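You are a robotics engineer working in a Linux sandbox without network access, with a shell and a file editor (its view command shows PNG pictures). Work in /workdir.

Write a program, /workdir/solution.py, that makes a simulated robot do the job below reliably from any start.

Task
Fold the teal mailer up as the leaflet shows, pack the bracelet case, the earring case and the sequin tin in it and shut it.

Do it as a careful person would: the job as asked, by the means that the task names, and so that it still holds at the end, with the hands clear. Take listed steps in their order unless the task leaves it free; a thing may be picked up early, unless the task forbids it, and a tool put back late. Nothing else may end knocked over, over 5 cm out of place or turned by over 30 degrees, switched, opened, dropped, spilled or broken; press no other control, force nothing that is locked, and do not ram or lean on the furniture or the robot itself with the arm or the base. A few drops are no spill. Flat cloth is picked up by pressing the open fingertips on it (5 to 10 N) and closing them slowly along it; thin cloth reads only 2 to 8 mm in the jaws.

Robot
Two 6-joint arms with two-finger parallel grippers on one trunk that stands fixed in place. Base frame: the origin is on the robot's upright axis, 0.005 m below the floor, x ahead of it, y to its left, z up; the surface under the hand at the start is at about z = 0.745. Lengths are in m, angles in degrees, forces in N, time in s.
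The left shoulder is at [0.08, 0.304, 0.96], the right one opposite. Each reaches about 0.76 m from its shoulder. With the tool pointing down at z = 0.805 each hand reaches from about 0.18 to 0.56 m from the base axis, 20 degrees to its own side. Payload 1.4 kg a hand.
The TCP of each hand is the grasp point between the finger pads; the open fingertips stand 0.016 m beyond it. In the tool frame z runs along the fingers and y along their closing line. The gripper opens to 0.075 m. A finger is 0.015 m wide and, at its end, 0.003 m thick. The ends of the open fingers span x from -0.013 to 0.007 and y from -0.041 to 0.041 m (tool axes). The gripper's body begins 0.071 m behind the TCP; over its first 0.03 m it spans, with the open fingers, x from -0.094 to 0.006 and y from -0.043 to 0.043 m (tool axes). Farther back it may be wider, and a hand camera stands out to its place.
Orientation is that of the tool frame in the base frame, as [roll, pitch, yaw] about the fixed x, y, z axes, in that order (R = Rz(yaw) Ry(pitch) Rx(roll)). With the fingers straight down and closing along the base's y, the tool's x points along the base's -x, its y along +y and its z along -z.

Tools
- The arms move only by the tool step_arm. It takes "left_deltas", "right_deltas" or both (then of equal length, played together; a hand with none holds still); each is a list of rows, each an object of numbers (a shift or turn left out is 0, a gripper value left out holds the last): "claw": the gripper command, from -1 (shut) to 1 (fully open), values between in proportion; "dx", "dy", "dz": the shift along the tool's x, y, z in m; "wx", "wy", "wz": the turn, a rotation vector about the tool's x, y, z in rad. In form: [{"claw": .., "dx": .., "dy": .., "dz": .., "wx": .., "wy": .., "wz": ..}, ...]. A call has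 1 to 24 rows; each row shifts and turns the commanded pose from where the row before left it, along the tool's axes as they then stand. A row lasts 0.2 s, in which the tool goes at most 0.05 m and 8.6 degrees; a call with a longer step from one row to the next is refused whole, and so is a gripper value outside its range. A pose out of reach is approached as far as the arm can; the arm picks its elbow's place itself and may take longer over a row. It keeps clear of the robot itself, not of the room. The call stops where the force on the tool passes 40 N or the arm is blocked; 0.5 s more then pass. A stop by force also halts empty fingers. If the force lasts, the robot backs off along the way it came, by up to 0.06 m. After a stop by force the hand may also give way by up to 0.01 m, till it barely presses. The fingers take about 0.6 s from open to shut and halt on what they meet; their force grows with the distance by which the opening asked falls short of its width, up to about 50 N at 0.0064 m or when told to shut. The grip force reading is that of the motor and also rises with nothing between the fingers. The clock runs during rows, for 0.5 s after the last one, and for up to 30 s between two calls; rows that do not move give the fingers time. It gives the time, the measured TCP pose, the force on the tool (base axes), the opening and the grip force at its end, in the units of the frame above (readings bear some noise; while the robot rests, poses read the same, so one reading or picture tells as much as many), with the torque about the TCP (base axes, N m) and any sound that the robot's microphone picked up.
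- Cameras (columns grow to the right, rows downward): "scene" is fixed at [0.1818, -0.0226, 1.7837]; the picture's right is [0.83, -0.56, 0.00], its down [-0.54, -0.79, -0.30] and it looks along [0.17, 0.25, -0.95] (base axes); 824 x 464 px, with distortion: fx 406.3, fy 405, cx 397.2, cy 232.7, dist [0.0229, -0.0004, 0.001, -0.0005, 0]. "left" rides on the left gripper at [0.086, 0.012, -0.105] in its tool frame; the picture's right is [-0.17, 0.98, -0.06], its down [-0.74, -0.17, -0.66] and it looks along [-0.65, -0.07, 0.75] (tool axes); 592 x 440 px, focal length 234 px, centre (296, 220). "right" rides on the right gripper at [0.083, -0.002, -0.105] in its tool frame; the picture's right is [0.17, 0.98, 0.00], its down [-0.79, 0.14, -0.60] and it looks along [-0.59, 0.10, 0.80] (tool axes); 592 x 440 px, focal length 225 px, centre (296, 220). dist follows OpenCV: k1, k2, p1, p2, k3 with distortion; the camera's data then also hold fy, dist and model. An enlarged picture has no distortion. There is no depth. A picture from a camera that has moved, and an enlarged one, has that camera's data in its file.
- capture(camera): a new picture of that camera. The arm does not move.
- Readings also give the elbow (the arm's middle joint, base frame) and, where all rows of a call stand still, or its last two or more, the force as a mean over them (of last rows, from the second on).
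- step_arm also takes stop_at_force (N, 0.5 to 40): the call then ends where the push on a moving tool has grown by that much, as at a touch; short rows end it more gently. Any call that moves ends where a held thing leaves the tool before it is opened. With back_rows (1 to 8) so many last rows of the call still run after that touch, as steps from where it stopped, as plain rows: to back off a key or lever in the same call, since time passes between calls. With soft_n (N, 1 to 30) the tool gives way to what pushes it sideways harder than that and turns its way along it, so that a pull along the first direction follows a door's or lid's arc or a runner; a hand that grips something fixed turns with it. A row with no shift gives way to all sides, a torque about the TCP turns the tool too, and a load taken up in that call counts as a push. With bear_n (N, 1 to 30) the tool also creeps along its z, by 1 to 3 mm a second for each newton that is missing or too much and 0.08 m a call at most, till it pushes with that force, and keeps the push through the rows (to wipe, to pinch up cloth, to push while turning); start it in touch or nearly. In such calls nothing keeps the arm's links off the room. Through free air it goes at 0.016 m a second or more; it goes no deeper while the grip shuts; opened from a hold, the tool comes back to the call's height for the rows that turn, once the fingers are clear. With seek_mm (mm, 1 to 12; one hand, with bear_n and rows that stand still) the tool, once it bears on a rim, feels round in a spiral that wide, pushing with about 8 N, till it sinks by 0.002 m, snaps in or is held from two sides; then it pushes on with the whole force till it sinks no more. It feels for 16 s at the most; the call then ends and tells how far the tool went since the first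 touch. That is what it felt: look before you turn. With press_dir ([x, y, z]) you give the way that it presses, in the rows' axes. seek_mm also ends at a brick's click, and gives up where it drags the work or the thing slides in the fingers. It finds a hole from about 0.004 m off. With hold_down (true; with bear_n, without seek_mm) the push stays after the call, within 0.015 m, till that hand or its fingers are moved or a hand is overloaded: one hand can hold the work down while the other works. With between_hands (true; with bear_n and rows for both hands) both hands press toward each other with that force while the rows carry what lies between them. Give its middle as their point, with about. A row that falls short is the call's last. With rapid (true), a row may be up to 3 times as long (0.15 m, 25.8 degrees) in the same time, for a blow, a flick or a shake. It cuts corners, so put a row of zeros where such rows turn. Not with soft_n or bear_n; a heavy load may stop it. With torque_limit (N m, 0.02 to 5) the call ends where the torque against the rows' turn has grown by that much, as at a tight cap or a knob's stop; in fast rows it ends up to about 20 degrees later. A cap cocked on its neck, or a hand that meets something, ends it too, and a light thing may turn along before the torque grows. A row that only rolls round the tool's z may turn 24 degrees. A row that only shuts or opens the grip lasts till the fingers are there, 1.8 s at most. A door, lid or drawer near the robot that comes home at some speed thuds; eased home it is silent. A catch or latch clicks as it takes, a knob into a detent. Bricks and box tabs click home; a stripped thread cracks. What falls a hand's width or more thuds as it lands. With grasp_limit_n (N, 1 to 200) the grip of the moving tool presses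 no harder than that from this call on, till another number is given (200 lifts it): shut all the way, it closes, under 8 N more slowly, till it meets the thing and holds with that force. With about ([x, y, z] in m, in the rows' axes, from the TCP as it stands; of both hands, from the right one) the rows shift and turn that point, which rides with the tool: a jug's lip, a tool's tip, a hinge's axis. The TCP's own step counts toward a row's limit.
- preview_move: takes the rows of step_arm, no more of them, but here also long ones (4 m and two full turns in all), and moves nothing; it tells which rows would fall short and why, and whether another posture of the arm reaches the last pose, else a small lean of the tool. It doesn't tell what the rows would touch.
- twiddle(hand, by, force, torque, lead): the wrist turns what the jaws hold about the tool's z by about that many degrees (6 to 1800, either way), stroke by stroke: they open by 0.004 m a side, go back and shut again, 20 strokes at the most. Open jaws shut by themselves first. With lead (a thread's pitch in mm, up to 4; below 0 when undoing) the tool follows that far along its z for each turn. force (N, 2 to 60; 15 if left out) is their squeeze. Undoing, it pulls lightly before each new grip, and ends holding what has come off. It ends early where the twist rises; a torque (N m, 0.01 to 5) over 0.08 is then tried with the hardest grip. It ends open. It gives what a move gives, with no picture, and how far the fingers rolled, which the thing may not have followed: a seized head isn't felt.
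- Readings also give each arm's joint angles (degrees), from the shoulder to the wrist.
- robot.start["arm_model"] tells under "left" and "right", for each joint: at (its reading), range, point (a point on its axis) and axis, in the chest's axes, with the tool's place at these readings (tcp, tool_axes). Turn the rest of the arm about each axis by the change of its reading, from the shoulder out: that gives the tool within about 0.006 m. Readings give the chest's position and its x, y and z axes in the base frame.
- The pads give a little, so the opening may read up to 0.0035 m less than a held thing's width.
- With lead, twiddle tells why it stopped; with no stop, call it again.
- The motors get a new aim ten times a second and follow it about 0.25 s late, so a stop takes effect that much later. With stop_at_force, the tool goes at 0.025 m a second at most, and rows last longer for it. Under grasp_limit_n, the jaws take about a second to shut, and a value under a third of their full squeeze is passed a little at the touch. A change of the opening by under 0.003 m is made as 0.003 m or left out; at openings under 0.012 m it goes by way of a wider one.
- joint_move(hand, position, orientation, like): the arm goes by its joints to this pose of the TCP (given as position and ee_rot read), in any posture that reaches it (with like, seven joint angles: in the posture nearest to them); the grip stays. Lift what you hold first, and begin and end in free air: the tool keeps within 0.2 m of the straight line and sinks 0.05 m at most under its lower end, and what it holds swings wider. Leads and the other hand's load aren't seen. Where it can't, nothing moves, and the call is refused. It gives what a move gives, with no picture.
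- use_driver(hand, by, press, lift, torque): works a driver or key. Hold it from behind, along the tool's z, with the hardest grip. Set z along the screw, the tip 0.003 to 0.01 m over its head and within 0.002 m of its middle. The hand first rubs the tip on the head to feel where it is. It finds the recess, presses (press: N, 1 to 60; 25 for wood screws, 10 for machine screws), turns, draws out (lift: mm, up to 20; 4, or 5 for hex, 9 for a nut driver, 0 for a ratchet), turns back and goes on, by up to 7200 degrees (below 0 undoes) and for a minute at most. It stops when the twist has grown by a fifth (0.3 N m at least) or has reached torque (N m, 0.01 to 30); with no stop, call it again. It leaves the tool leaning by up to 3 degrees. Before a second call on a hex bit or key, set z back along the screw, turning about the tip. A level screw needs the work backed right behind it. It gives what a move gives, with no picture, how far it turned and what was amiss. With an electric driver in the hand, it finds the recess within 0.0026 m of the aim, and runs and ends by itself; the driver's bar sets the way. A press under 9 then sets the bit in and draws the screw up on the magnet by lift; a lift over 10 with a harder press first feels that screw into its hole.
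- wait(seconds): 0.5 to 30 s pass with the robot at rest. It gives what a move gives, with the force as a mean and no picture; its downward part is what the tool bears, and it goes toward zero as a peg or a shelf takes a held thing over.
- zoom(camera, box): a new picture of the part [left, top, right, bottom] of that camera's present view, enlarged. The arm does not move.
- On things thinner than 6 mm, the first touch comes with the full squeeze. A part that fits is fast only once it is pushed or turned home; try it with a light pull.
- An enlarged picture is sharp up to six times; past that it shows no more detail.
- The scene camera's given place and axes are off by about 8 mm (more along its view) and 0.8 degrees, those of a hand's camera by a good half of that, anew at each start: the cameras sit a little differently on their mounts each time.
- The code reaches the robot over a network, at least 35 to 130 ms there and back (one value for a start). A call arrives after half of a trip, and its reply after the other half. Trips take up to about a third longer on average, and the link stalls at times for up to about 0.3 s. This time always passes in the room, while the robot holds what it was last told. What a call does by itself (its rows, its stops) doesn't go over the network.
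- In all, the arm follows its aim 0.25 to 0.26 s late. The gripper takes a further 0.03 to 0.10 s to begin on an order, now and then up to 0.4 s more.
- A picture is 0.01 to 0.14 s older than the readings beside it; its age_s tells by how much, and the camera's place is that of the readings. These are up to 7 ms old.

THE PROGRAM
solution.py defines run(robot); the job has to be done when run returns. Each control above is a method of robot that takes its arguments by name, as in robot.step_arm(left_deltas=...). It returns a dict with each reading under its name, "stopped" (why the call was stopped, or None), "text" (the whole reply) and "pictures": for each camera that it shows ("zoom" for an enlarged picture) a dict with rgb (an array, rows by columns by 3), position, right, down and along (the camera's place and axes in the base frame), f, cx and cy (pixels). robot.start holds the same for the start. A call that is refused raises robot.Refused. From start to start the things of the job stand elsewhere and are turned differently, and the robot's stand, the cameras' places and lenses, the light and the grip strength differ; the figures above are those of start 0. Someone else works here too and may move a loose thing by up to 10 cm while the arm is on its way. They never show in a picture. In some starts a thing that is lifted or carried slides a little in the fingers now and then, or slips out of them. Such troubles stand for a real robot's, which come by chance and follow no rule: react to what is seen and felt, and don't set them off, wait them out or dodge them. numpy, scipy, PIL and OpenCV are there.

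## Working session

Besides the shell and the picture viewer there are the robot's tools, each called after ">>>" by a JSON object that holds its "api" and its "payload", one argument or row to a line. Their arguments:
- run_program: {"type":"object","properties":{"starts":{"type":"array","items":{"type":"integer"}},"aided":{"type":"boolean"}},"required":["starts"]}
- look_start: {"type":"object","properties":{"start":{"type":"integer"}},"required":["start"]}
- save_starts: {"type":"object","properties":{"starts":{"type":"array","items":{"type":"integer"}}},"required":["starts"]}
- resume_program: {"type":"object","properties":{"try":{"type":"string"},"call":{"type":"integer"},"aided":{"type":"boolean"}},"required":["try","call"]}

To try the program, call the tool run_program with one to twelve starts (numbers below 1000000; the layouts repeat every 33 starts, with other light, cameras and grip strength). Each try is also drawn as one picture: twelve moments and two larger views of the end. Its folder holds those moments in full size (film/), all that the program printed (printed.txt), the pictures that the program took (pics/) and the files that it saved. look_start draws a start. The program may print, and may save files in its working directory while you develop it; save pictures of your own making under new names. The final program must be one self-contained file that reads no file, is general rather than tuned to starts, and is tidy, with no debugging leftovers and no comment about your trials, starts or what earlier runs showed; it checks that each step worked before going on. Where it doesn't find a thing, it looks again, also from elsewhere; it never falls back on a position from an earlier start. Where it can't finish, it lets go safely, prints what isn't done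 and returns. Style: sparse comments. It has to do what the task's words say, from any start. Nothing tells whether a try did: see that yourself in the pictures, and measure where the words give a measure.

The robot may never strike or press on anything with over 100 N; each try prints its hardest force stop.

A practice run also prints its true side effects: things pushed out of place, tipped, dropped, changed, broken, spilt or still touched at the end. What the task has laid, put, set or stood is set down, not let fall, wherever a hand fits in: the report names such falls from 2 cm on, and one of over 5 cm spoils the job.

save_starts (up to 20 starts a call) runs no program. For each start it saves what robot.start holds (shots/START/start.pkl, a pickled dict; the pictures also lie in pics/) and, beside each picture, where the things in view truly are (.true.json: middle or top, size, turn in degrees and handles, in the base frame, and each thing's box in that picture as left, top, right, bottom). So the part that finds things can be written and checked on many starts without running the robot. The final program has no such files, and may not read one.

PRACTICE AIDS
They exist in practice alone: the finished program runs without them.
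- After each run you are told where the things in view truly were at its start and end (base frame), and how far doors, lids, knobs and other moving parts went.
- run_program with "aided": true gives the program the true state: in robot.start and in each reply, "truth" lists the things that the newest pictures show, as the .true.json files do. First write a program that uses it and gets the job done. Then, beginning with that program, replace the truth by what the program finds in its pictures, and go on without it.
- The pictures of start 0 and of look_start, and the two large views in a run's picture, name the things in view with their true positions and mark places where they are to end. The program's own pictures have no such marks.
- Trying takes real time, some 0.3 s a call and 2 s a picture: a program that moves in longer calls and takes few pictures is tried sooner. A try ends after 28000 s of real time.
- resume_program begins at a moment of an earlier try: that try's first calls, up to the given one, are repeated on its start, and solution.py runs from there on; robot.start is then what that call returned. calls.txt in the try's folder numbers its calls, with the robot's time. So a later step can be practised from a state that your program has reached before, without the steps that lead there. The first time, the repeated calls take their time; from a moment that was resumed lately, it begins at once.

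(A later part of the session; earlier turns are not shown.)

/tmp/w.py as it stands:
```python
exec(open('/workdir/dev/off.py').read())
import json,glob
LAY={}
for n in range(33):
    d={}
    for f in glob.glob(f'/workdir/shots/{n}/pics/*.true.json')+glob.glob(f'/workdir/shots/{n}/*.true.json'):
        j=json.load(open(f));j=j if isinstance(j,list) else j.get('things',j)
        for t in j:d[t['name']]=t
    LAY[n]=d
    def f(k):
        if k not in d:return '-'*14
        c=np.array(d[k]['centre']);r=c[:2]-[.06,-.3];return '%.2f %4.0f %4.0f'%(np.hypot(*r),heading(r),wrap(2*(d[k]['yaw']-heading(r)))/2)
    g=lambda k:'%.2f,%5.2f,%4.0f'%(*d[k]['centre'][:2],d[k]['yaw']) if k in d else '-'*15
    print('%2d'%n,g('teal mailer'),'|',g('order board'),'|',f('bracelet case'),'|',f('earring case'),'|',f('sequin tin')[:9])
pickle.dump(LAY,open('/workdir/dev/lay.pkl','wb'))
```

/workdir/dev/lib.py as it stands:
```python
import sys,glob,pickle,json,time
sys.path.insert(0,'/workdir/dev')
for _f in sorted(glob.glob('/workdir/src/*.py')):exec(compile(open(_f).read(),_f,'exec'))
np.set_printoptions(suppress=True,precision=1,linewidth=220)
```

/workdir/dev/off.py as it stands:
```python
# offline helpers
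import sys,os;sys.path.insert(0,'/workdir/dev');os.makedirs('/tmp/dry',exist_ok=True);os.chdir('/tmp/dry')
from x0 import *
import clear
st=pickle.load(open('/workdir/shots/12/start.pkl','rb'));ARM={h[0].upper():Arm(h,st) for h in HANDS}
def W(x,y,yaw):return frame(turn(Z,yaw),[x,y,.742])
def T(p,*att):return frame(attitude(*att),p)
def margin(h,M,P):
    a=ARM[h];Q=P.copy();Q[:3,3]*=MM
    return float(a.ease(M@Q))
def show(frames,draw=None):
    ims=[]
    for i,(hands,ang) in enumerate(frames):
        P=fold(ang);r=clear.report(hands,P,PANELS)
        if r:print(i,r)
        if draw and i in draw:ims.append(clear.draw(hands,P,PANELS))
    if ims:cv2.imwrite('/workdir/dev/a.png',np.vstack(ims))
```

```bash
cd /workdir && cat src/c_sight.py; cat dev/vx.py; cat dev/y2.py
```

```text
# ------------------------------------------------------------------- sight

def tint(rgb):
    """Red and blue against green, as logarithms."""
    light = np.log(rgb.astype(np.float32) + 8)
    return light[..., ::2] - light[..., 1:2]


def grey_of(picture):
    colours = tint(picture["rgb"])
    return np.median(colours[(picture["rgb"].max(-1) > 70) & (np.abs(colours[..., 0]) < 0.4)], axis=0)


def pick(image, pixels, outside=0):
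    """The image's values at these pixels."""
    grid = np.float32(pixels).reshape(-1, *pixels.shape[-2:])
    values = cv2.remap(image, grid, None, cv2.INTER_LINEAR, borderValue=outside)
    return values.reshape(pixels.shape[:-1] + image.shape[2:])


def project(lens, points):
    """Pixels of points that are given in a camera's axes."""
    x, y = np.moveaxis(np.clip(points[..., :2] / np.maximum(points[..., 2:], 1), -3, 3), -1, 0)
    k1, k2, p1, p2, k3 = np.zeros(5) if lens.get("dist") is None else lens["dist"]
    square = x * x + y * y
    bulge = 1 + square * (k1 + square * (k2 + square * k3)) + 2 * (p1 * y + p2 * x)
    return np.stack([(x * bulge + p2 * square) * lens["f"] + lens["cx"] - 0.5,
                     (y * bulge + p1 * square) * lens.get("fy", lens["f"]) + lens["cy"] - 0.5], -1)


class View:
    """A picture, the pose of its camera, and how far that pose may be off (mm, degrees)."""

    def __init__(self, picture, pose, doubt, grey, balls):
        self.picture, self.pose, self.doubt = picture, pose, np.repeat(doubt, 3)
        self.rgb = cv2.GaussianBlur(picture["rgb"].astype(np.float32), (0, 0), 0.7)
        self.tint = tint(self.rgb) - np.float32(grey)
        self.teal = np.clip((-self.tint[..., 0] - 0.15) / 0.2, 0, 1)
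        self.green = np.maximum(self.rgb[..., 1] - self.rgb[..., 0] * np.float32(np.exp(-grey[0])), 0)
        y, x = np.indices(self.teal.shape)[:, 2::4, 2::4] + 0.5
        self.rays = unit(np.stack([x - picture["cx"], y - picture["cy"], 0 * x + picture["f"]], -1))
        self.hidden = self.covered(balls)

    def pixels(self, points):
        return project(self.picture, carry(invert(self.pose), points))

    def covered(self, balls):
        """Where these balls stand in the way."""
        middles, radii = carry(invert(self.pose), balls[:, :3]), balls[:, 3]
        tangent = (middles ** 2).sum(1) - radii ** 2
        apart_from_lens = tangent > 30 ** 2
        met = (self.rays @ middles[apart_from_lens].T > np.sqrt(tangent[apart_from_lens])).any(-1)
        return cv2.resize(cv2.dilate(np.float32(met), np.ones((3, 3))), self.teal.shape[::-1])

    def mismatch(self, panels):
        """How much of the picture is teal beside these panels, or not teal on them, as a share of its teal."""
        seen = self.hidden[2::4, 2::4] < 0.5
        teal = self.teal[2::4, 2::4][seen]
        return np.abs(teal - np.isfinite(cast(panels, np.zeros(3), self.rays[seen]))).sum() / (teal.sum() + 800)

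    def edges(self, box, angles, change, span):
        """The edge points in sight.

        For each: how it shifts with each unknown, how well each shift suits, its panel, its share of the
        picture's edge there, and whether it is bound to show.
        """
        into = invert(self.pose @ nudge(change))
        panels = into @ box @ fold(angles)
        own = panels[EDGE_PANEL]
        points, outward, normal = each(own, EDGE) + own[:, :3, 3], each(own, EDGE_OUT), own[:, :3, 2]
        facing = -(unit(points) * normal).sum(1)
        face = normal * np.sign(facing)[:, None]
        cut = EDGE_NEIGHBOUR < 0
        bared = cut & ((unit(points) * outward).sum(1) < -0.3)
        points = points + HALF_CARD * face
        pixels = project(self.picture, points)
        rates = np.stack([project(self.picture, points + axis) - pixels for axis in np.eye(3)], 1)
        across = unit((np.cross(normal, outward)[..., None] * rates).sum(1)[:, ::-1] * [1, -1])
        across *= np.sign(((outward[..., None] * rates).sum(1) * across).sum(1))[:, None]
        slope = (rates * across[:, None]).sum(-1)

        def depth(shift):
            return cast(panels, np.zeros(3), unit(points + shift * unit(slope)))

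        lone = np.isinf(depth(3.5)) & np.isinf(depth(7))
        bent = (normal * panels[EDGE_NEIGHBOUR, :3, 2]).sum(1) < cos(35)
        keep = ((cut | bent) & (bared | (np.abs(facing) > 0.08)) & (points[:, 2] > 30) & (depth(-2.5) < np.inf)
                & (depth(0) > length(points) - 6) & (pick(self.hidden, pixels, 1) < 0.5))
        keep[0] |= not keep.any()

        axes = np.vstack([panels[0, :3, 2], each(panels[1:], np.cross([PANELS[n][2] for n in HINGES], Z))])
        pivots = each(panels, np.array([place * way for _, place, way, _ in PANELS.values()])) + panels[:, :3, 3]
        turning = np.radians((np.cross(axes, points[:, None] - pivots) * slope[:, None]).sum(-1))
        turning[:, 1:] *= HANGS_ON[EDGE_PANEL]
        shifts = np.c_[slope @ panels[0, :3, :2], turning, -slope, np.radians(np.cross(slope, points))]
        pixels, ends = pixels[keep], (lone | bared)[keep]
        shares = 1 / np.exp(-cdist(pixels, pixels, "sqeuclidean") / 32).sum(1)
        profiles = self.profiles(pixels, across[keep], span, ends[:, None], lone[keep, None])
        return shifts[keep], profiles, EDGE_PANEL[keep], shares, ends

    def profiles(self, pixels, across, span, ends, lone):
        """How much like the card's edge the picture looks, each half pixel along these lines."""
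        line = pixels[:, None] + np.arange(-span - 4, span + 4.1, 0.5)[:, None] * across[:, None]
        green, teal, hidden = pick(self.green, line), pick(self.teal, line), pick(self.hidden, line, 1)

        def at(values, shift):
            return values[:, 8 + shift:values.shape[1] - 8 + shift]

        drop = (at(green, -2) - at(green, 2)) / (np.maximum(at(green, -5), at(green, 5)) + 8)
        match = np.where(ends, np.maximum(drop, 0), np.abs(drop)) * at(teal, -5) * (1 - 0.8 * lone * at(teal, 8))
        return np.where(at(hidden, 0) > 0.5, 0.1, np.tanh(match))


def search(shifts, profiles, state, doubt):
    """The change of the unknowns that puts the most edge points on edges."""
    middle, rows = profiles.shape[1] // 2, np.arange(len(profiles))[:, None]
    width = middle // 8 | 1
    merit = np.pad(cv2.blur(cv2.dilate(np.float32(profiles), np.ones((1, width))), (width, 1)), ((0, 0), (1, 1)))
    singles = np.eye(len(state))[:, None] * np.linspace(-3, 3, 61)[:, None]
    places = np.array(list(product(np.linspace(-2.5, 2.5, 15), repeat=3))) @ np.eye(len(state))[:3]
    step = np.zeros(len(state))
    for moves in [places, *singles[3:3 + len(HINGES)], places / 5]:
        trials = step + moves * doubt
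        cells = np.clip(2 * shifts @ trials.T + middle + 1.5, 0, 2 * middle + 2).astype(int)
        step = trials[np.argmax(merit[rows, cells].sum(0) - (((state + trials) / doubt) ** 2).sum(1))]
    return step


def polish(shifts, profiles, state, doubt):
    """The change of the unknowns that brings edge points onto the nearest edges, and the doubt that is left."""
    middle, rows = profiles.shape[1] // 2, np.arange(len(profiles))
    peak = np.argmax((profiles * (1 - 0.4 * np.abs(np.linspace(-1, 1, 2 * middle + 1))))[:, 1:-1], 1) + 1
    before, best, after = (profiles[rows, peak + k] for k in (-1, 0, 1))
    miss = (peak - middle + np.clip((after - before) / np.maximum(4 * best - 2 * before - 2 * after, 1e-3), -1, 1)) / 2
    step = np.zeros(len(state))
    for _ in range(4):
        weight = (best > 0.15) * best / (1 + (middle / 6) ** 2) / (1 + ((miss - shifts @ step) * 8 / middle) ** 2)
        spread = np.linalg.inv(shifts.T * weight @ shifts + np.diag(doubt ** -2.0))
        step = spread @ (shifts.T * weight @ miss - state / doubt ** 2)
    return step, np.sqrt(np.diag(spread)), best


class Fit:
    """The mailer's model laid on the edges in some views. The doubt is that of its x, y, yaw and hinges."""

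    def __init__(self, views, box, angles, doubt):
        count = len(doubt)
        doubt = np.concatenate([doubt] + [view.doubt for view in views])
        state = np.zeros(len(doubt))
        for span in (60, 40, 24, 12, 7, 4, 3):
            state[3:count] = np.maximum(state[3:count], LOWEST - [*angles.values()])
            self.box = box @ level(*state[:3])
            self.angles = {name: angles[name] + change for name, change in zip(HINGES, state[3:])}
            changes = state[count:].reshape(-1, 6)
            self.cameras = [view.pose @ nudge(change) for view, change in zip(views, changes)]
            found = [view.edges(self.box, self.angles, change, span) for view, change in zip(views, changes)]
            shifts = np.vstack([np.c_[own[:, :count], np.kron(which, own[:, count:])]
                                for which, (own, *_) in zip(np.eye(len(views)), found)])
            _, profiles, panels, shares, ends = map(np.concatenate, zip(*found))
            if span > 20:
                state += search(shifts, profiles, state, doubt)
            else:
                step, left, match = polish(shifts, profiles, state, doubt)
                state += step
        shown = np.clip((match - 0.1) / 0.2, 0, 1)
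        merit = shares * (shown - np.where(ends, 0.65, 0.42))
        self.doubt, self.share = left[:count], np.average(shown, weights=shares * ends + 1e-9)
        self.suspicion = -(merit * ends) @ HANGS_ON[panels]
        mismatch = sum(view.mismatch(invert(camera) @ self.box @ fold(self.angles))
                       for view, camera in zip(views, self.cameras))
        self.score = merit.sum() - 300 * mismatch
        self.matched = int(shown.sum())


# -------------------------------------------------------------------- room

CELL = 4
GRID = np.stack(np.meshgrid(np.arange(0, 940, CELL), np.arange(-760, 900, CELL), 0.0, indexing="ij"), -1)[:, :, 0]
MOUNTS = np.array([[60, y, z, 62] for y in (-300, 300) for z in (870, 930, 990)])


def disc(radius):
    return cv2.getStructuringElement(cv2.MORPH_ELLIPSE, (2 * radius + 1,) * 2)


def from_above(view, height):
    """The pixels of a level grid, and which of its cells the robot leaves in sight."""
    cells, lens = GRID + height * Z, view.pose[:3, 3]
    pixels = view.pixels(cells)
    seen = pick(view.hidden, pixels, 1) < 0.05
    for top in (800, 850):
        x, y, _ = np.moveaxis(cells + (lens - cells) * (top - height) / (lens[2] - height), -1, 0)
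        seen &= (x > 165) | (np.abs(y) > 445)
    return pixels, seen


def shading(view, height):
    """The colours of a level grid, how sharply they change, and which cells are in sight."""
    pixels, seen = from_above(view, height)
    light = np.log(cv2.GaussianBlur(pick(view.rgb, pixels), (0, 0), 0.7) + 8)
    return light, cv2.morphologyEx(light, cv2.MORPH_GRADIENT, disc(1)).max(-1), cv2.erode(np.uint8(seen), disc(3)) > 0


def find_mailer(view, box, angles, yaws):
    """The pose at which the mailer's shape covers the most teal, or None."""
    height, lens = box[2, 3], view.pose[:3, 3] - box[:3, 3]
    pixels, seen = from_above(view, height)
    teal = (pick(view.teal, pixels) > 0.5) & (pick(view.tint, pixels)[..., 1] < 0.3)
    votes = np.float32(seen * (2.0 * teal - 1))
    outlines = [carry(pose, outline) for pose, outline in zip(fold(angles), OUTLINES)]
    best, pose = 0.2, None
    for yaw in yaws:
        card = np.zeros((171, 171), np.float32)
        for outline in outlines:
            rays = outline @ turn(Z, yaw).T - lens
            cv2.fillPoly(card, [np.int32((lens - rays * lens[2] / rays[:, 2:])[:, 1::-1] / CELL + 85.5)], 1)
        score = cv2.filter2D(votes, -1, 2 * card - cv2.dilate(card, disc(4)), borderType=cv2.BORDER_CONSTANT)
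        if score.max() / card.sum() > best:
            best, pose = score.max() / card.sum(), level(*GRID.reshape(-1, 3)[score.argmax(), :2], yaw, height)
    return pose


class Room:
    """The table's front edge and what stands on the table. A hand's view adds what lies far out to the left."""

    def __init__(self, views, hand_view, box, board, things):
        self.height = box[2, 3]
        colours, contrast = np.full(GRID.shape, np.nan, np.float32), np.full(GRID.shape[:2], np.inf)
        for view in views:
            light, steps, seen = shading(view, self.height)
            colours[seen], contrast[seen] = np.fmax(colours, light)[seen], np.minimum(contrast, steps)[seen]
        _, steps, seen = shading(hand_view, self.height)
        contrast = np.where(seen & np.isinf(contrast) & (GRID[..., 1] > 560), steps, contrast)
        card = cv2.dilate(np.uint8(panel_at(carry(invert(box), GRID)) >= 0), disc(3)) > 0
        colours[card] = np.nan
        self.edge = self.front_edge(colours, box)
        rough = np.uint8((contrast > 0.13) & np.isfinite(contrast) & ~card & (self.depth(GRID) > 16))
        _, labels, stats, _ = cv2.connectedComponentsWithStats(rough)
        self.clutter = (rough > 0) & (stats[labels, cv2.CC_STAT_AREA] > 25)
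        cells = GRID[::2, ::2][self.clutter[::2, ::2]]
        cells = cells[np.any(np.abs(carry(invert(board), cells))[:, :2] > BOARD_HALF[:2] + 45, 1)]
        cells = np.vstack([cells + 4 * Z] + [cells[::2] + z * Z for z in range(25, 200, 25)]) + self.height * Z
        self.fixed = np.vstack([cells, carry(board, BOARD_SKIN)])
        self.set_out(board, things)

    def set_out(self, board, things):
        rims = [carry(pose, rim(name)) for name, pose in things.items()]
        self.obstacles = cKDTree(np.vstack([self.fixed, carry(board, BOARD_SKIN), *rims]))

    @staticmethod
    def front_edge(colours, box):
        """The line x = a + b y across which the colour changes the most steadily."""
        a, b = np.meshgrid(np.arange(100, 420, 3.0), np.arange(-0.4, 0.4, 0.01))
        y = np.arange(-450, 750, 8.0)
        cells = (np.stack(np.broadcast_arrays(y, a[..., None] + b[..., None] * y), -1) - GRID[0, 0, 1::-1]) / CELL
        step = np.abs(pick(colours, cells + [0, 1.5], np.nan) - pick(colours, cells - [0, 1.5], np.nan)).max(-1)
        beyond = np.abs(pick(colours, cells + [0, 9], np.nan) - pick(colours, cells + [0, 2], np.nan)).max(-1)
        score = np.nansum(np.minimum(step, 0.2) - np.minimum(beyond, 0.2) - 0.04, -1)
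        score[a + b * box[1, 3] > box[0, 3] - 50] = 0
        best = score.argmax()
        return (a.flat[best], b.flat[best]) if score.max() > 1 else (150.0, 0.0)

    def depth(self, points):
        """How far points lie behind the table's front edge."""
        return points[..., 0] - self.edge[0] - self.edge[1] * points[..., 1]


# ------------------------------------------------------------------ things

THICK, BOARD = 17, 9
BOARD_HALF = np.array([145, 50, 0])
BOARD_SKIN = np.mgrid[-1:1:31j, -1:1:11j, :1].reshape(3, -1).T * BOARD_HALF
# Length, width, the turn after which it looks the same, and tint.
THINGS = {
    "bracelet case": (100, 40, 180, (0.27, 0.49)),
    "earring case": (50, 50, 90, (0.86, 0.03)),
    "sequin tin": (44, 44, 15, (0.21, -0.77)),
}
COMPASS = turn(Z, np.arange(0, 360, 15)) @ X


def corners(name):
    """The corners of a thing's coloured part, from the middle of its underside."""
    long, wide, period, _ = THINGS[name]
    if period < 90:
        return np.vstack([(wide / 2 - 2.5) * COMPASS + THICK * Z, (wide / 2 - 0.5) * COMPASS + 10 * Z])
    return np.array(list(product((-long / 2, long / 2), (-wide / 2, wide / 2), (4, THICK))))


def rim(name):
    """Points round a thing's top."""
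    long, wide, period, _ = THINGS[name]
    ring = COMPASS if period < 90 else COMPASS / np.abs(COMPASS).max(1)[:, None]
    return ring * [long / 2, wide / 2, 0] + THICK * Z


def find_board(view, points, height):
    """The pose at which the board's outline lies on sharp edges and takes in the most of these points."""
    def outline(margin, middle):
        ends = (BOARD_HALF + margin) * [[1, 1, 0], [1, -1, 0], [-1, -1, 0], [-1, 1, 0]] @ turn(Z, yaw).T
        return [np.int32((ends + middle)[:, 1::-1] / CELL + 0.5)]

    _, steps, seen = shading(view, height)
    votes, best, pose = np.float32(np.where(seen, np.minimum(steps, 0.4), 0.15)), -np.inf, None
    for yaw in range(0, 180, 2):
        inner, outer = (cv2.polylines(np.zeros((85, 85)), outline(margin, 42 * CELL), True, 1) for margin in (-2, 16))
        score = cv2.filter2D(votes, -1, inner / inner.sum() - 0.5 * outer / outer.sum())
        for point in points:
            score += cv2.fillPoly(0 * votes, outline(-12, point - GRID[0, 0]), 0.1)
        if score.max() > best:
            best, pose = score.max(), level(*GRID.reshape(-1, 3)[score.argmax(), :2], yaw, height)
    return pose


def patches(view, name, distance):
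    """Outlines of the patches that have a thing's colour. From high above, the tin may glare instead."""
    *_, period, colour = THINGS[name]
    along = view.tint @ np.float32(unit(colour))
    masks = [(along > 0.45 * length(colour)) & (along > cos(28) * length(view.tint))]
    masks += [view.rgb[..., 0] > light for light in (205, 228, 248) if period < 90 and distance > 500]
    for mask in masks:
        mask = cv2.morphologyEx(np.uint8(mask), cv2.MORPH_CLOSE, disc(1 + int(4 * view.picture["f"] / distance)))
        yield from sorted(cv2.findContours(mask, cv2.RETR_EXTERNAL, cv2.CHAIN_APPROX_NONE)[0], key=len)[-20:]


def find_thing(view, name, height):
    """For each patch of its colour: how badly that suits its shape (mm), and the pose that it gives."""
    lens, ways = view.picture, COMPASS[:, :2].T
    for patch in patches(view, name, view.pose[2, 3] - height):
        rays = np.c_[patch[:, 0] - [lens["cx"], lens["cy"]], np.full(len(patch), lens["f"])] @ view.pose[:3, :3].T
        scales = (height + THICK - view.pose[2, 3]) / np.minimum(rays[:, 2:], -1e-3)
        middle, size, yaw = cv2.minAreaRect(np.float32(view.pose[:2, 3] + scales * rays[:, :2]))
        if min(size) < 28 or max(size) > 1.6 * THINGS[name][0] or scales.mean() > 4:
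            continue
        guess, extent = level(*middle, yaw + 90 * np.argmax(size), height), (patch[:, 0] @ ways).max(0) + 0.4

        def misfit(change):
            return scales.mean() * ((view.pixels(carry(guess @ level(*change), corners(name))) @ ways).max(0) - extent)

        result = least_squares(misfit, np.zeros(3), x_scale=5, max_nfev=12)
        yield result.fun.std() + abs(result.fun.mean()) / 4, guess @ level(*result.x)
"""vx.py run:n ...: redo explain() on saved looks"""
exec(open('/workdir/dev/vt.py').read().split("if __name__")[0])
for a in sys.argv[1:]:
    D=load(a);J=Job.__new__(Job);J.box,J.angles,J.doubt=D['prior'];J.drift=D['drift'];J.side=D['side'];t=time.time()
    f=J.explain(D['views'],D['unsure'],40);print(a,errs(D,f),'B%.0f'%f.angles['back'],'sus %.0f %s'%(f.suspicion.max(),HINGES[f.suspicion.argmax()]),'%.1fs'%(time.time()-t))
draw(D,f)
import w
from w import *
def go(robot,old=False,cls=Dev,stop=True):
    if old:
        G={};exec(open('/workdir/old/src_141/a_arm.py').read(),G);Arm.solve=G['Arm'].solve;Arm.shape=G['Arm'].shape
    class D(cls):
        TRACE=('shut',);CAM='own';DUMP=True;STOP=stop;first=True
        def station(s,plan,variants,*a,**k):
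            if s.first:
                s.side='left';log(s.left.ease(placed(s.axes,np.array(plan(s.left)[s.left]))),s.rate(plan,variants,HOME,place_of(s.box)[None]));s.side='left';return [s.left]
            return super().station(plan,variants,*a,**k)
        def approach(s,*a):
            if s.first:s.first=False;s.look(s.left)
            else:super().approach(*a)
    s=D.__new__(D);n,T,s.__dict__=pickle.load(open('/workdir/runs/144_start361/ck01.pkl','rb'));s.robot=Spy(robot,n)
    T,s.left.q,s.right.q,g=pickle.load(open('/workdir/runs/147_start361/state.pkl','rb'))
    for a in s.arms.values():s.settle(a);a.gap=s.opening(a)
    s.box=s.true_box(T['teal mailer']);s.things={};s.packed=set(THINGS);s.latched=set(SIGN);s.seated=set(SIGN);s.towable=True;s.step=22;s.room.set_out(s.board,{})
    for s.side in SIGN:s.fix(**LOCKED|dict(top=87,inner=92.5));s.expect(3,wing=93)
    s.expect(3,lid=-7,tuck=52)
    s.TRIES=int(stop)
    try:log(s.attempt(*list(s.steps())[22]))
    except Exception as e:log('FAIL',repr(e),traceback.format_exc()[-600:])
```

```bash
cd /workdir && cat dev/vt.py; python3 dev/vx.py 149:36; cat runs/149_start361/log.txt | cut -c1-250 | tail -20
```

```text
exec(open('/workdir/dev/lib.py').read())
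import os;os.makedirs('/tmp/vt',exist_ok=True);os.chdir('/tmp/vt');from w import LONG,SHORT;os.chdir('/workdir')
SH={n:SHORT[LONG[n]] for n in HINGES}
def load(f):
    if not os.path.exists(f):r,n=f.split(':');f=glob.glob(f'runs/{r}*/*_{int(n):04d}.pkl')[0]
    D=pickle.load(open(f,'rb'));V=[]
    for name,p,pose,doubt,grey,balls,_ in D['shots']:
        p=dict(p);p['rgb']=cv2.imdecode(p['rgb'],1);b=balls.copy();b[len(MOUNTS):,3]+=6 if name=='scene' else 2;V.append(View(p,pose,doubt,grey,b))
    D['views']=V;D['T']={n:D['truth']['teal mailer '+LONG[n]]['now'] for n in HINGES if 'teal mailer '+LONG[n] in D['truth']};D['f']=f;return D
def errs(D,fit,thr=3.5):
    return f'{fit.matched},{fit.share:.2f} '+' '.join(f"{SH[n]}{t:.0f}{fit.angles[n]-t:+.0f}({fit.doubt[3+HINGES.index(n)]:.1f})" for n,t in D['T'].items() if abs(fit.angles[n]-t)>thr)
def draw(D,fit,out='dev/a.png',H=600):
    ims=[]
    for v,c in zip(D['views'],fit.cameras):
        k=H/v.rgb.shape[0];im=np.float32(v.picture['rgb']);im=255*(im/255)**.7;im[...,0]+=25*v.hidden;im=cv2.resize(np.uint8(im.clip(0,255))[...,::-1],None,fx=k,fy=k,interpolation=cv2.INTER_CUBIC)
        for A,col in((fit.angles|D['T'],(0,255,255)),(fit.angles,(0,0,255))):
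            P=invert(c)@fit.box@fold(A);own=P[EDGE_PANEL];pts=each(own,EDGE)+own[:,:3,3];vis=cast(P,np.zeros(3),unit(pts))>length(pts)-6
            for x,y in project(v.picture,pts[vis&(pts[:,2]>30)]):cv2.circle(im,(int((x+.5)*k),int((y+.5)*k)),1,col,-1)
        ims.append(im[:,int(im.shape[1]*.15):int(im.shape[1]*.85)] if im.shape[1]>1.5*H else im)
    cv2.imwrite(out,np.hstack(ims))
def refit(D):
    box,ang,doubt=D['prior'];return Fit(D['views'],box,ang,np.hypot(doubt,DRIFT))
if __name__=='__main__':
    D=load(sys.argv[1]);f=refit(D);print(errs(D,f));draw(D,f)
149:36 414,0.61  B90 sus 5 left outer 0.4s
  #36 448,29,732 y-88 B=90 F=90 L=-7 Li=91 Lo=90 Lt=88 Lw=94 Ri=90 Rt=90 Rw=94 T=52 |414,0.61 e8,26,-0
    ~38 shut l [ 12  89 231] lag [0 0 1] g19 F [ 4 -5 -2] 448,29,732 y-88 B=90 F=90 L=-7 Li=91 Lo=90 Lt=88 Lw=94 Ri=90 Rt=90 Rw=94 T=52
    ~40 shut l [ 13  88 222] lag [ 1 -1 -8] g19 F [-2  3  2] 448,29,732 y-88 B=90 F=90 L=-7 Li=91 Lo=90 Lt=88 Lw=94 Ri=90 Rt=90 Rw=94 T=52
  #42 448,29,732 y-88 B=90 F=90 L=-7 Li=91 Lo=90 Lt=88 Lw=94 Ri=90 Rt=90 Rw=94 T=52 |365,0.58 e6,8,1 L-8 T+11
  #45 448,29,732 y-88 B=90 F=90 L=-7 Li=91 Lo=90 Lt=88 Lw=94 Rfe=90 Ri=90 Ro=90 Rt=90 Rw=94 T=52 |626,0.69 e5,8,1
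FAIL SystemError() :
  File "/workdir/dev/y2.py", line 22, in go
    try:log(s.attempt(*list(s.steps())[22]))
            ~~~~~~~~~^^^^^^^^^^^^^^^^^^^^^^
  File "/workdir/dev/w.py", line 92, in attempt
    work()
    ~~~~^^
  File "/workdir/src/e_job.py", line 842, in shut
    self.tuck_in(arm)
    ~~~~~~~~~~~~^^^^^
  File "solution.py", line 5, in tuck_in
    s.expect(3,lid=-7,tuck=52);s.box=s.true_box(s.robot.truth['teal mailer']);s.look(arm,unsure=['tuck']);raise SystemError
                                                                                                          ^^^^^^^^^^^^^^^^^
SystemError
```

View /workdir/dev/a.png

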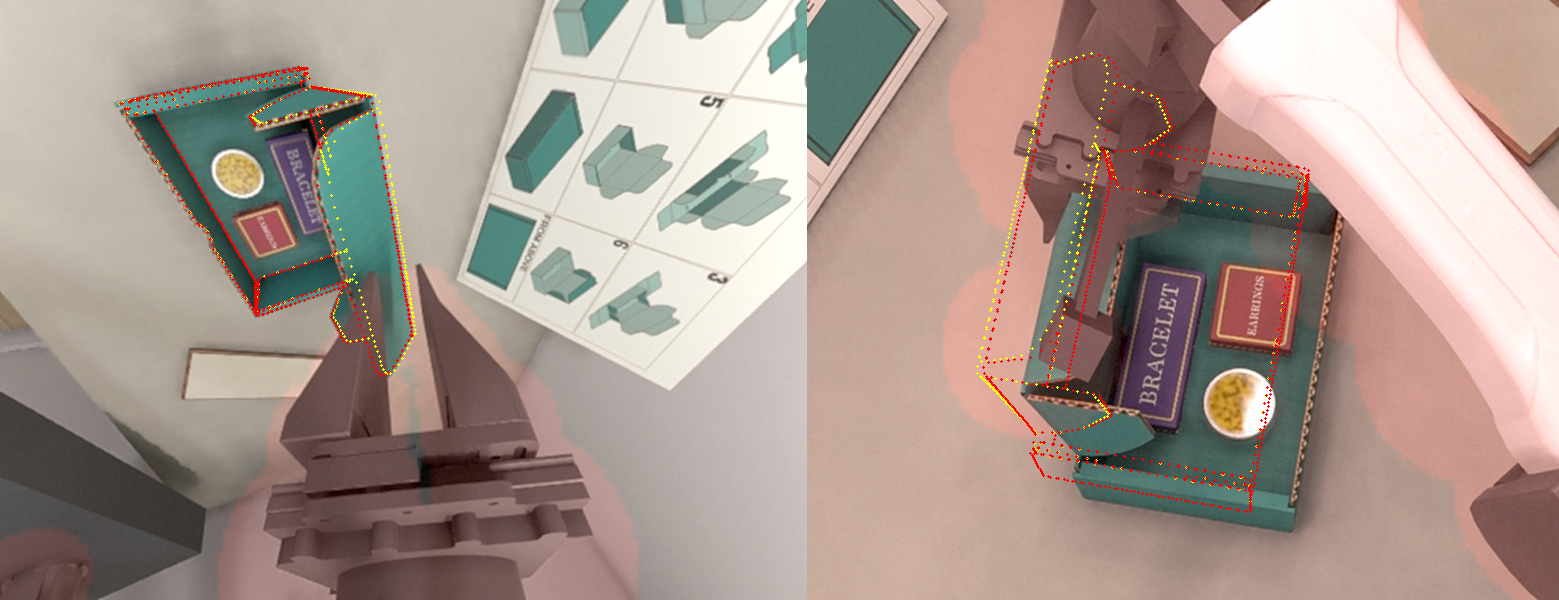

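```bash
cd /workdir && cat dev/w.py; ls runs/144_start361 | head -30; cut -c1-260 runs/144_start361/log.txt | head -20
```

```text
"""Development wrapper: logging, truth, dumps, checkpoints."""
import os,traceback
exec(open('/workdir/dev/lib.py').read())
from devkit import log,Spy,truthline
LONG={'front':'front wall','back':'back wall','lid':'lid','tuck':'tuck flap'}
for _s in SIGN:
    for k,v in {'front ear':'front ear','back ear':'back ear','outer':'outer wall','top':'wall top','inner':'inner wall','wing':'lid wing'}.items():LONG[f'{_s} {k}']=f'{_s} {v}'
from devkit import SHORT
JL=open('joints.txt','w')
class Dev(Job):
    TRUTH=False;DUMP=True;STOP=True;TRACE=();CAM='zoom'
    def play(s,path,**k):
        super().play(path,**k);fn=[f.name for f in traceback.extract_stack()];a=path.arm
        print(json.dumps([s.robot.n,a.name,[f for f in fn if f not in('play','steer','follow')][-1]]+[np.round(x,2).tolist() for x in(a.goal,a.q,a.slack,a.load,path.rows[-1][0]-path.rows[max(-2,-len(path.rows))][0],s.reply[a.name+'_force'])]),file=JL,flush=True)
        if set(fn)&set(s.TRACE) and 'travel' not in fn:
            a=path.arm
            T={}
            for c in s.CAM.split():
                if c=='zoom':Job.scene_view(s,carry(s.box,skin(s.angles)))
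                else:s.robot.capture(camera={'own':a.name,'other':s.other(a).name}.get(c,c))
                T|={t['name']:t for t in s.robot.last['truth']}
            B=s.true_box(T['teal mailer']) if 'teal mailer' in T else s.box
            log(f'    ~{s.robot.n}',[f for f in fn if f not in('play','steer','follow')][-1],a.name[0],carry(invert(B@s.mirror),a.tip()[:3,3]).round().astype(int),'lag',((a.tip()-a.tip(a.goal))[:3,3]@s.axes[:3,:3]).round().astype(int),'g%.0f'%s.opening(a),'F',(np.array(s.reply[a.name+'_force'])@s.axes[:3,:3]).round().astype(int),truthline(T.values()))
    def fresh(s):
        return {t['name']:t for r in s.seen for t in r.get('truth') or []}
    def hand_view(s,*a,**k):
        v=super().hand_view(*a,**k);s.keep(v,a[0].name);return v
    def scene_view(s,*a,**k):
        v=super().scene_view(*a,**k);s.keep(v,'scene');return v
    def keep(s,v,name):
        s.seen.append({'truth':s.robot.last.get('truth')});p=dict(v.picture);p['rgb']=cv2.imencode('.png',p['rgb'])[1]
        s.shots.append((name,p,v.pose,v.doubt[::3],s.greys[name],s.robot_balls(0),[(a.q,s.opening(a)) for a in s.arms.values()]))
    def dump(s,kind,**k):
        if s.DUMP:pickle.dump(dict(k,shots=s.shots,truth=s.fresh(),step=s.step,side=s.side,shift=s.shift),open(f'{kind}_{s.robot.n:04d}.pkl','wb'))
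    def true_box(s,t):return s.shift@level(*np.array(t['centre'][:2])*1e3,t['yaw'],s.z0)
    def survey(s):
        s.seen,s.shots=[],[];super().survey();T=s.fresh()
        if T:
            t=T['teal mailer'];s.z0=t['centre'][2]*1e3
            yaw=heading(np.subtract(T['teal mailer right wall top']['centre'],T['teal mailer left wall top']['centre']))
            s.shift=s.box@invert(level(*np.array(t['centre'][:2])*1e3,yaw,s.z0));log('  box err',s.box[:3,3]-np.array(t['centre'])*1e3,round(wrap(place_of(s.box)[2]-yaw),2),t['foot_top_z'])
        log('  box',place_of(s.box),'edge %d %.2f'%s.room.edge,'things',[n[:3] for n in s.things]);s.dump('survey',box=s.box)
    def calibrate(s,S):
        if s.DUMP:pickle.dump((s.box,s.arms,s.shots,s.fresh()),open('cal.pkl','wb'))
        e={a:a.eye for a in s.arms.values()};super().calibrate(S);S=s.sight(S)
        E=np.array([(invert(a.tip(q))@s.box@c@invert(a.eye))[:3,3] for a,q,c in S])
        log('  cal',len(S),E.std(0),*[x for a in e for x in(a.offset,(a.eye-e[a])[:3,3])])
    def look(s,*arms,**k):
        s.seen,s.shots=[],[];prior=(s.box,dict(s.angles),s.doubt.copy());
        try:fit=super().look(*arms,**k)
        finally:T=s.fresh();s.dump('look',prior=prior,drift=s.drift.copy(),unsure=k.get('unsure',()))
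        o=f'  #{s.robot.n} '+(truthline(T.values()) if T else '%d,%d y%d '%tuple(place_of(s.box))+' '.join(f'{SHORT[LONG[n]]}={a:.0f}' for n,a in s.angles.items() if abs(a)>2))+f' |{fit.matched},{fit.share:.2f}'
        if 'teal mailer' in T:
            B=s.true_box(T['teal mailer']);e=place_of(invert(B)@s.box);o+=' e%.0f,%.0f,%.0f'%tuple(e)
            if s.TRUTH and (np.abs(e)>[3,3,1.5]).any():s.box=B;o+='!'
        for n in HINGES:
            t=T.get('teal mailer '+LONG[n])
            if t and 'now' in t:
                if abs(s.angles[n]-t['now'])>3.5 and not(n.split()[0] in s.latched and s.locked(n.split()[0]) and 'wing' not in n):o+=f" {SHORT[LONG[n]]}{s.angles[n]-t['now']:+.0f}"
                if s.TRUTH:s.angles[n]=t['now']
        log(o);return fit
    def note_thing(s,name,views,*a):
        ok=super().note_thing(name,views,*a);t=s.robot.truth.get(name)
        if s.step>0:
            s.shots=s.shots[-len(views):];s.dump('thing',name=name,box=s.box)
            if t and ok:
                e=place_of(invert(s.shift@level(*np.array(t['centre'][:2])*1e3,t['yaw']))@s.things[name]);p=THINGS[name][2];e[2]=(e[2]+p/2)%p-p/2;log('  thing',name,e)
        return ok
    def pack(s,name):
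        super().pack(name);t=s.robot.truth.get(name)
        if t:log('  ',name,carry(invert(s.true_box(s.robot.truth['teal mailer']))@s.shift,np.array(t['centre'])*1e3),'tilt',t['tilt'])
    def report_grip(s,arm,lean,width):
        P=invert(s.axes)@arm.tip();log('   probe %.1f: +%.1f f%.0f dz%.1f Fz%.0f'%(lean,s.opening(arm)-width,s.reply[arm.name+'_finger_force'],abs(P[2,1])*70,s.reply[arm.name+'_force'][2]))
    def report(s,staying,best,stages,arguments):
        f=lambda A:','.join(str(getattr(a,'name',[a])[0]) for a in A if np.ndim(a)==0 and not callable(a))
        if stages:log('  station %.0f>%.0f'%(staying,best),*[g.args[0].name[0].upper()+'%d,%d,%d'%tuple(place_of(g.args[-1][-1])) for g in stages])
        else:log('  station %.0f'%staying,s.side[0],f(arguments))
    def station(s,plan,variants,home=HOME,**k):
        A=super().station(plan,variants,home,**k);P={a:placed(s.mirror,np.array(k)) for a,k in plan(*A).items()};B=s.box[None]
        c=[s.crowding(B)[0],s.strain(P,B)[0],s.risk(P,B)[0]]
        if sum(c)>10:
            card=cKDTree(carry(s.box,skin(s.angles)));W=[a.balls(a.inverse(s.box@p),40) for a,p in P.items()];o=''
            low=lambda n,x,t:f' {n}{x.min():.0f}@{[int(i) for i in np.unravel_index(x.argmin(),x.shape)]}' if x.min()<t else ''
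            for (a,p),b in zip(P.items(),W):o+=' '+a.name[0]+':'+low('ease',a.ease(s.box@p),4)+low('room',clearance(s.room.obstacles,b,RADII),10)+low('card',clearance(card,b,RADII)[:,LINKS],7)+low('edge',s.room.depth((s.box@p)[:,:3,3])+999*(p[:,2,3]>=3),48)
            if len(W)==2:o+=low('arms',np.minimum(spacing(W[0],W[1][:1]),spacing(W[1][:1],W[0]))[:,LINKS],14)
            log('    crowd,strain,risk',np.int32(c),o)
        return A
    TRIES=0
    def attempt(s,name,work,done,hinges):
        if not s.TRIES:return super().attempt(name,work,done,hinges)
        for _ in range(s.TRIES):
            work()
            if done():return True
    def recover(s,h):
        e=sys.exc_info()[1]
        if s.STOP:raise
        log('  TROUBLE',repr(e),'<'.join(f'{f.name}:{f.lineno}' for f in traceback.extract_tb(e.__traceback__)[::-1][:5]));super().recover(h)
    def save(s):
        r=s.robot;s.robot=None;s.seen,s.shots=[],[];pickle.dump((r.n,r.truth,s.__dict__),open(f'ck{s.step:02d}.pkl','wb'));s.robot=r
def main(robot,ck=None,until=99,cls=Dev,only=None,**flags):
    for k,v in flags.items():setattr(cls,k,v)
    if ck:
        job=cls.__new__(cls);n,T,job.__dict__=pickle.load(open('/workdir/runs/'+ck,'rb'));job.robot=Spy(robot,n);job.robot.truth=T
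        for a in job.arms.values():a.__class__=Arm
        for k,v in dict(packer=None,right_limit=-348,failed=[],chosen=None,seated=set(),closed=False,towable=job.step>2).items():job.__dict__.setdefault(k,v)
        [a.__dict__.setdefault('berth',0) for a in job.arms.values()]
        if int(ck[:3])<111 and job.step>=14:job.step+=2
        if 'locked' in job.__dict__:job.latched=job.__dict__.pop('locked')
    else:job=cls(Spy(robot));job.step=0;job.shift=np.eye(4);job.seen,job.shots=[],[]
    t0=time.time()
    if flags.get('NUDGE') and int(robot.start['right_position'][0]*1e4)%3==0:globals()['TUCK_LINE']=-30;log('NUDGE')
    for i,(name,*rest) in list(enumerate(job.steps()))[job.step:until]:
        if only and i not in only:continue
        job.step=i;job.save();log(f'[{i}] {name} #{job.robot.n} t={job.robot.t:.0f} real={time.time()-t0:.0f}')
        try:ok=job.attempt(name,*rest)
        except Exception as e:
            log('FAIL',repr(e),'<'.join(f'{f.name}:{f.lineno}' for f in traceback.extract_tb(e.__traceback__)[::-1][:6]));ok=False
        if not ok:log('STOPPED at',i,name);break
    else:job.step=i+1;job.save();log(f'DONE #{job.robot.n} t={job.robot.t:.0f} real={time.time()-t0:.0f}')
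    return job

def replay(robot,run,a,b,cams='scene',split=99):
    """replay the motion calls a+1..b of a run, with pictures after each"""
    r=Spy(robot,a);f=open(f'/workdir/runs/{run}/calls.pkl','rb');box=None
    while True:
        n,k,A=pickle.load(f)
        if k=='zoom':box=A
        if n>a and k not in('capture','zoom'):
            key=[x for x in A if 'deltas' in x];parts=[dict(A,**{key[0]:A[key[0]][i:i+split]}) for i in range(0,len(A[key[0]]),split)] if key else [A]
            for P in parts:
                getattr(r,k)(**P);T={}
                for c in cams.split():T|={t['name']:t for t in (r.zoom(**box) if c=='zoom' else r.capture(camera=c))['truth']}
                log(n,truthline(T.values()))
        if n>=b:break
cal.pkl
calls.pkl
calls.txt
ck00.pkl
ck01.pkl
film
film.png
joints.txt
log.txt
pics
printed.txt
solution.py
survey_0032.pkl
trace.txt
[0] find the mailer #2 t=2 real=0
  cal 10 [0.7 0.9 0.6] [-2.9  0.7  0.2  6.1  2.8  1.1] [-0.9  2.9  2.2] [ 4.3 -0.8 -0.2 -2.7  1.4 -1. ] [-3.4  1.9 -0.1]
  box err [-14.8  23.3   0.2] 3.76 [0.731, 0.734]
  box [ 388.2  102.3 -104.6] edge 181 0.14 things ['ear', 'bra', 'seq']
DONE #32 t=45 real=68
```

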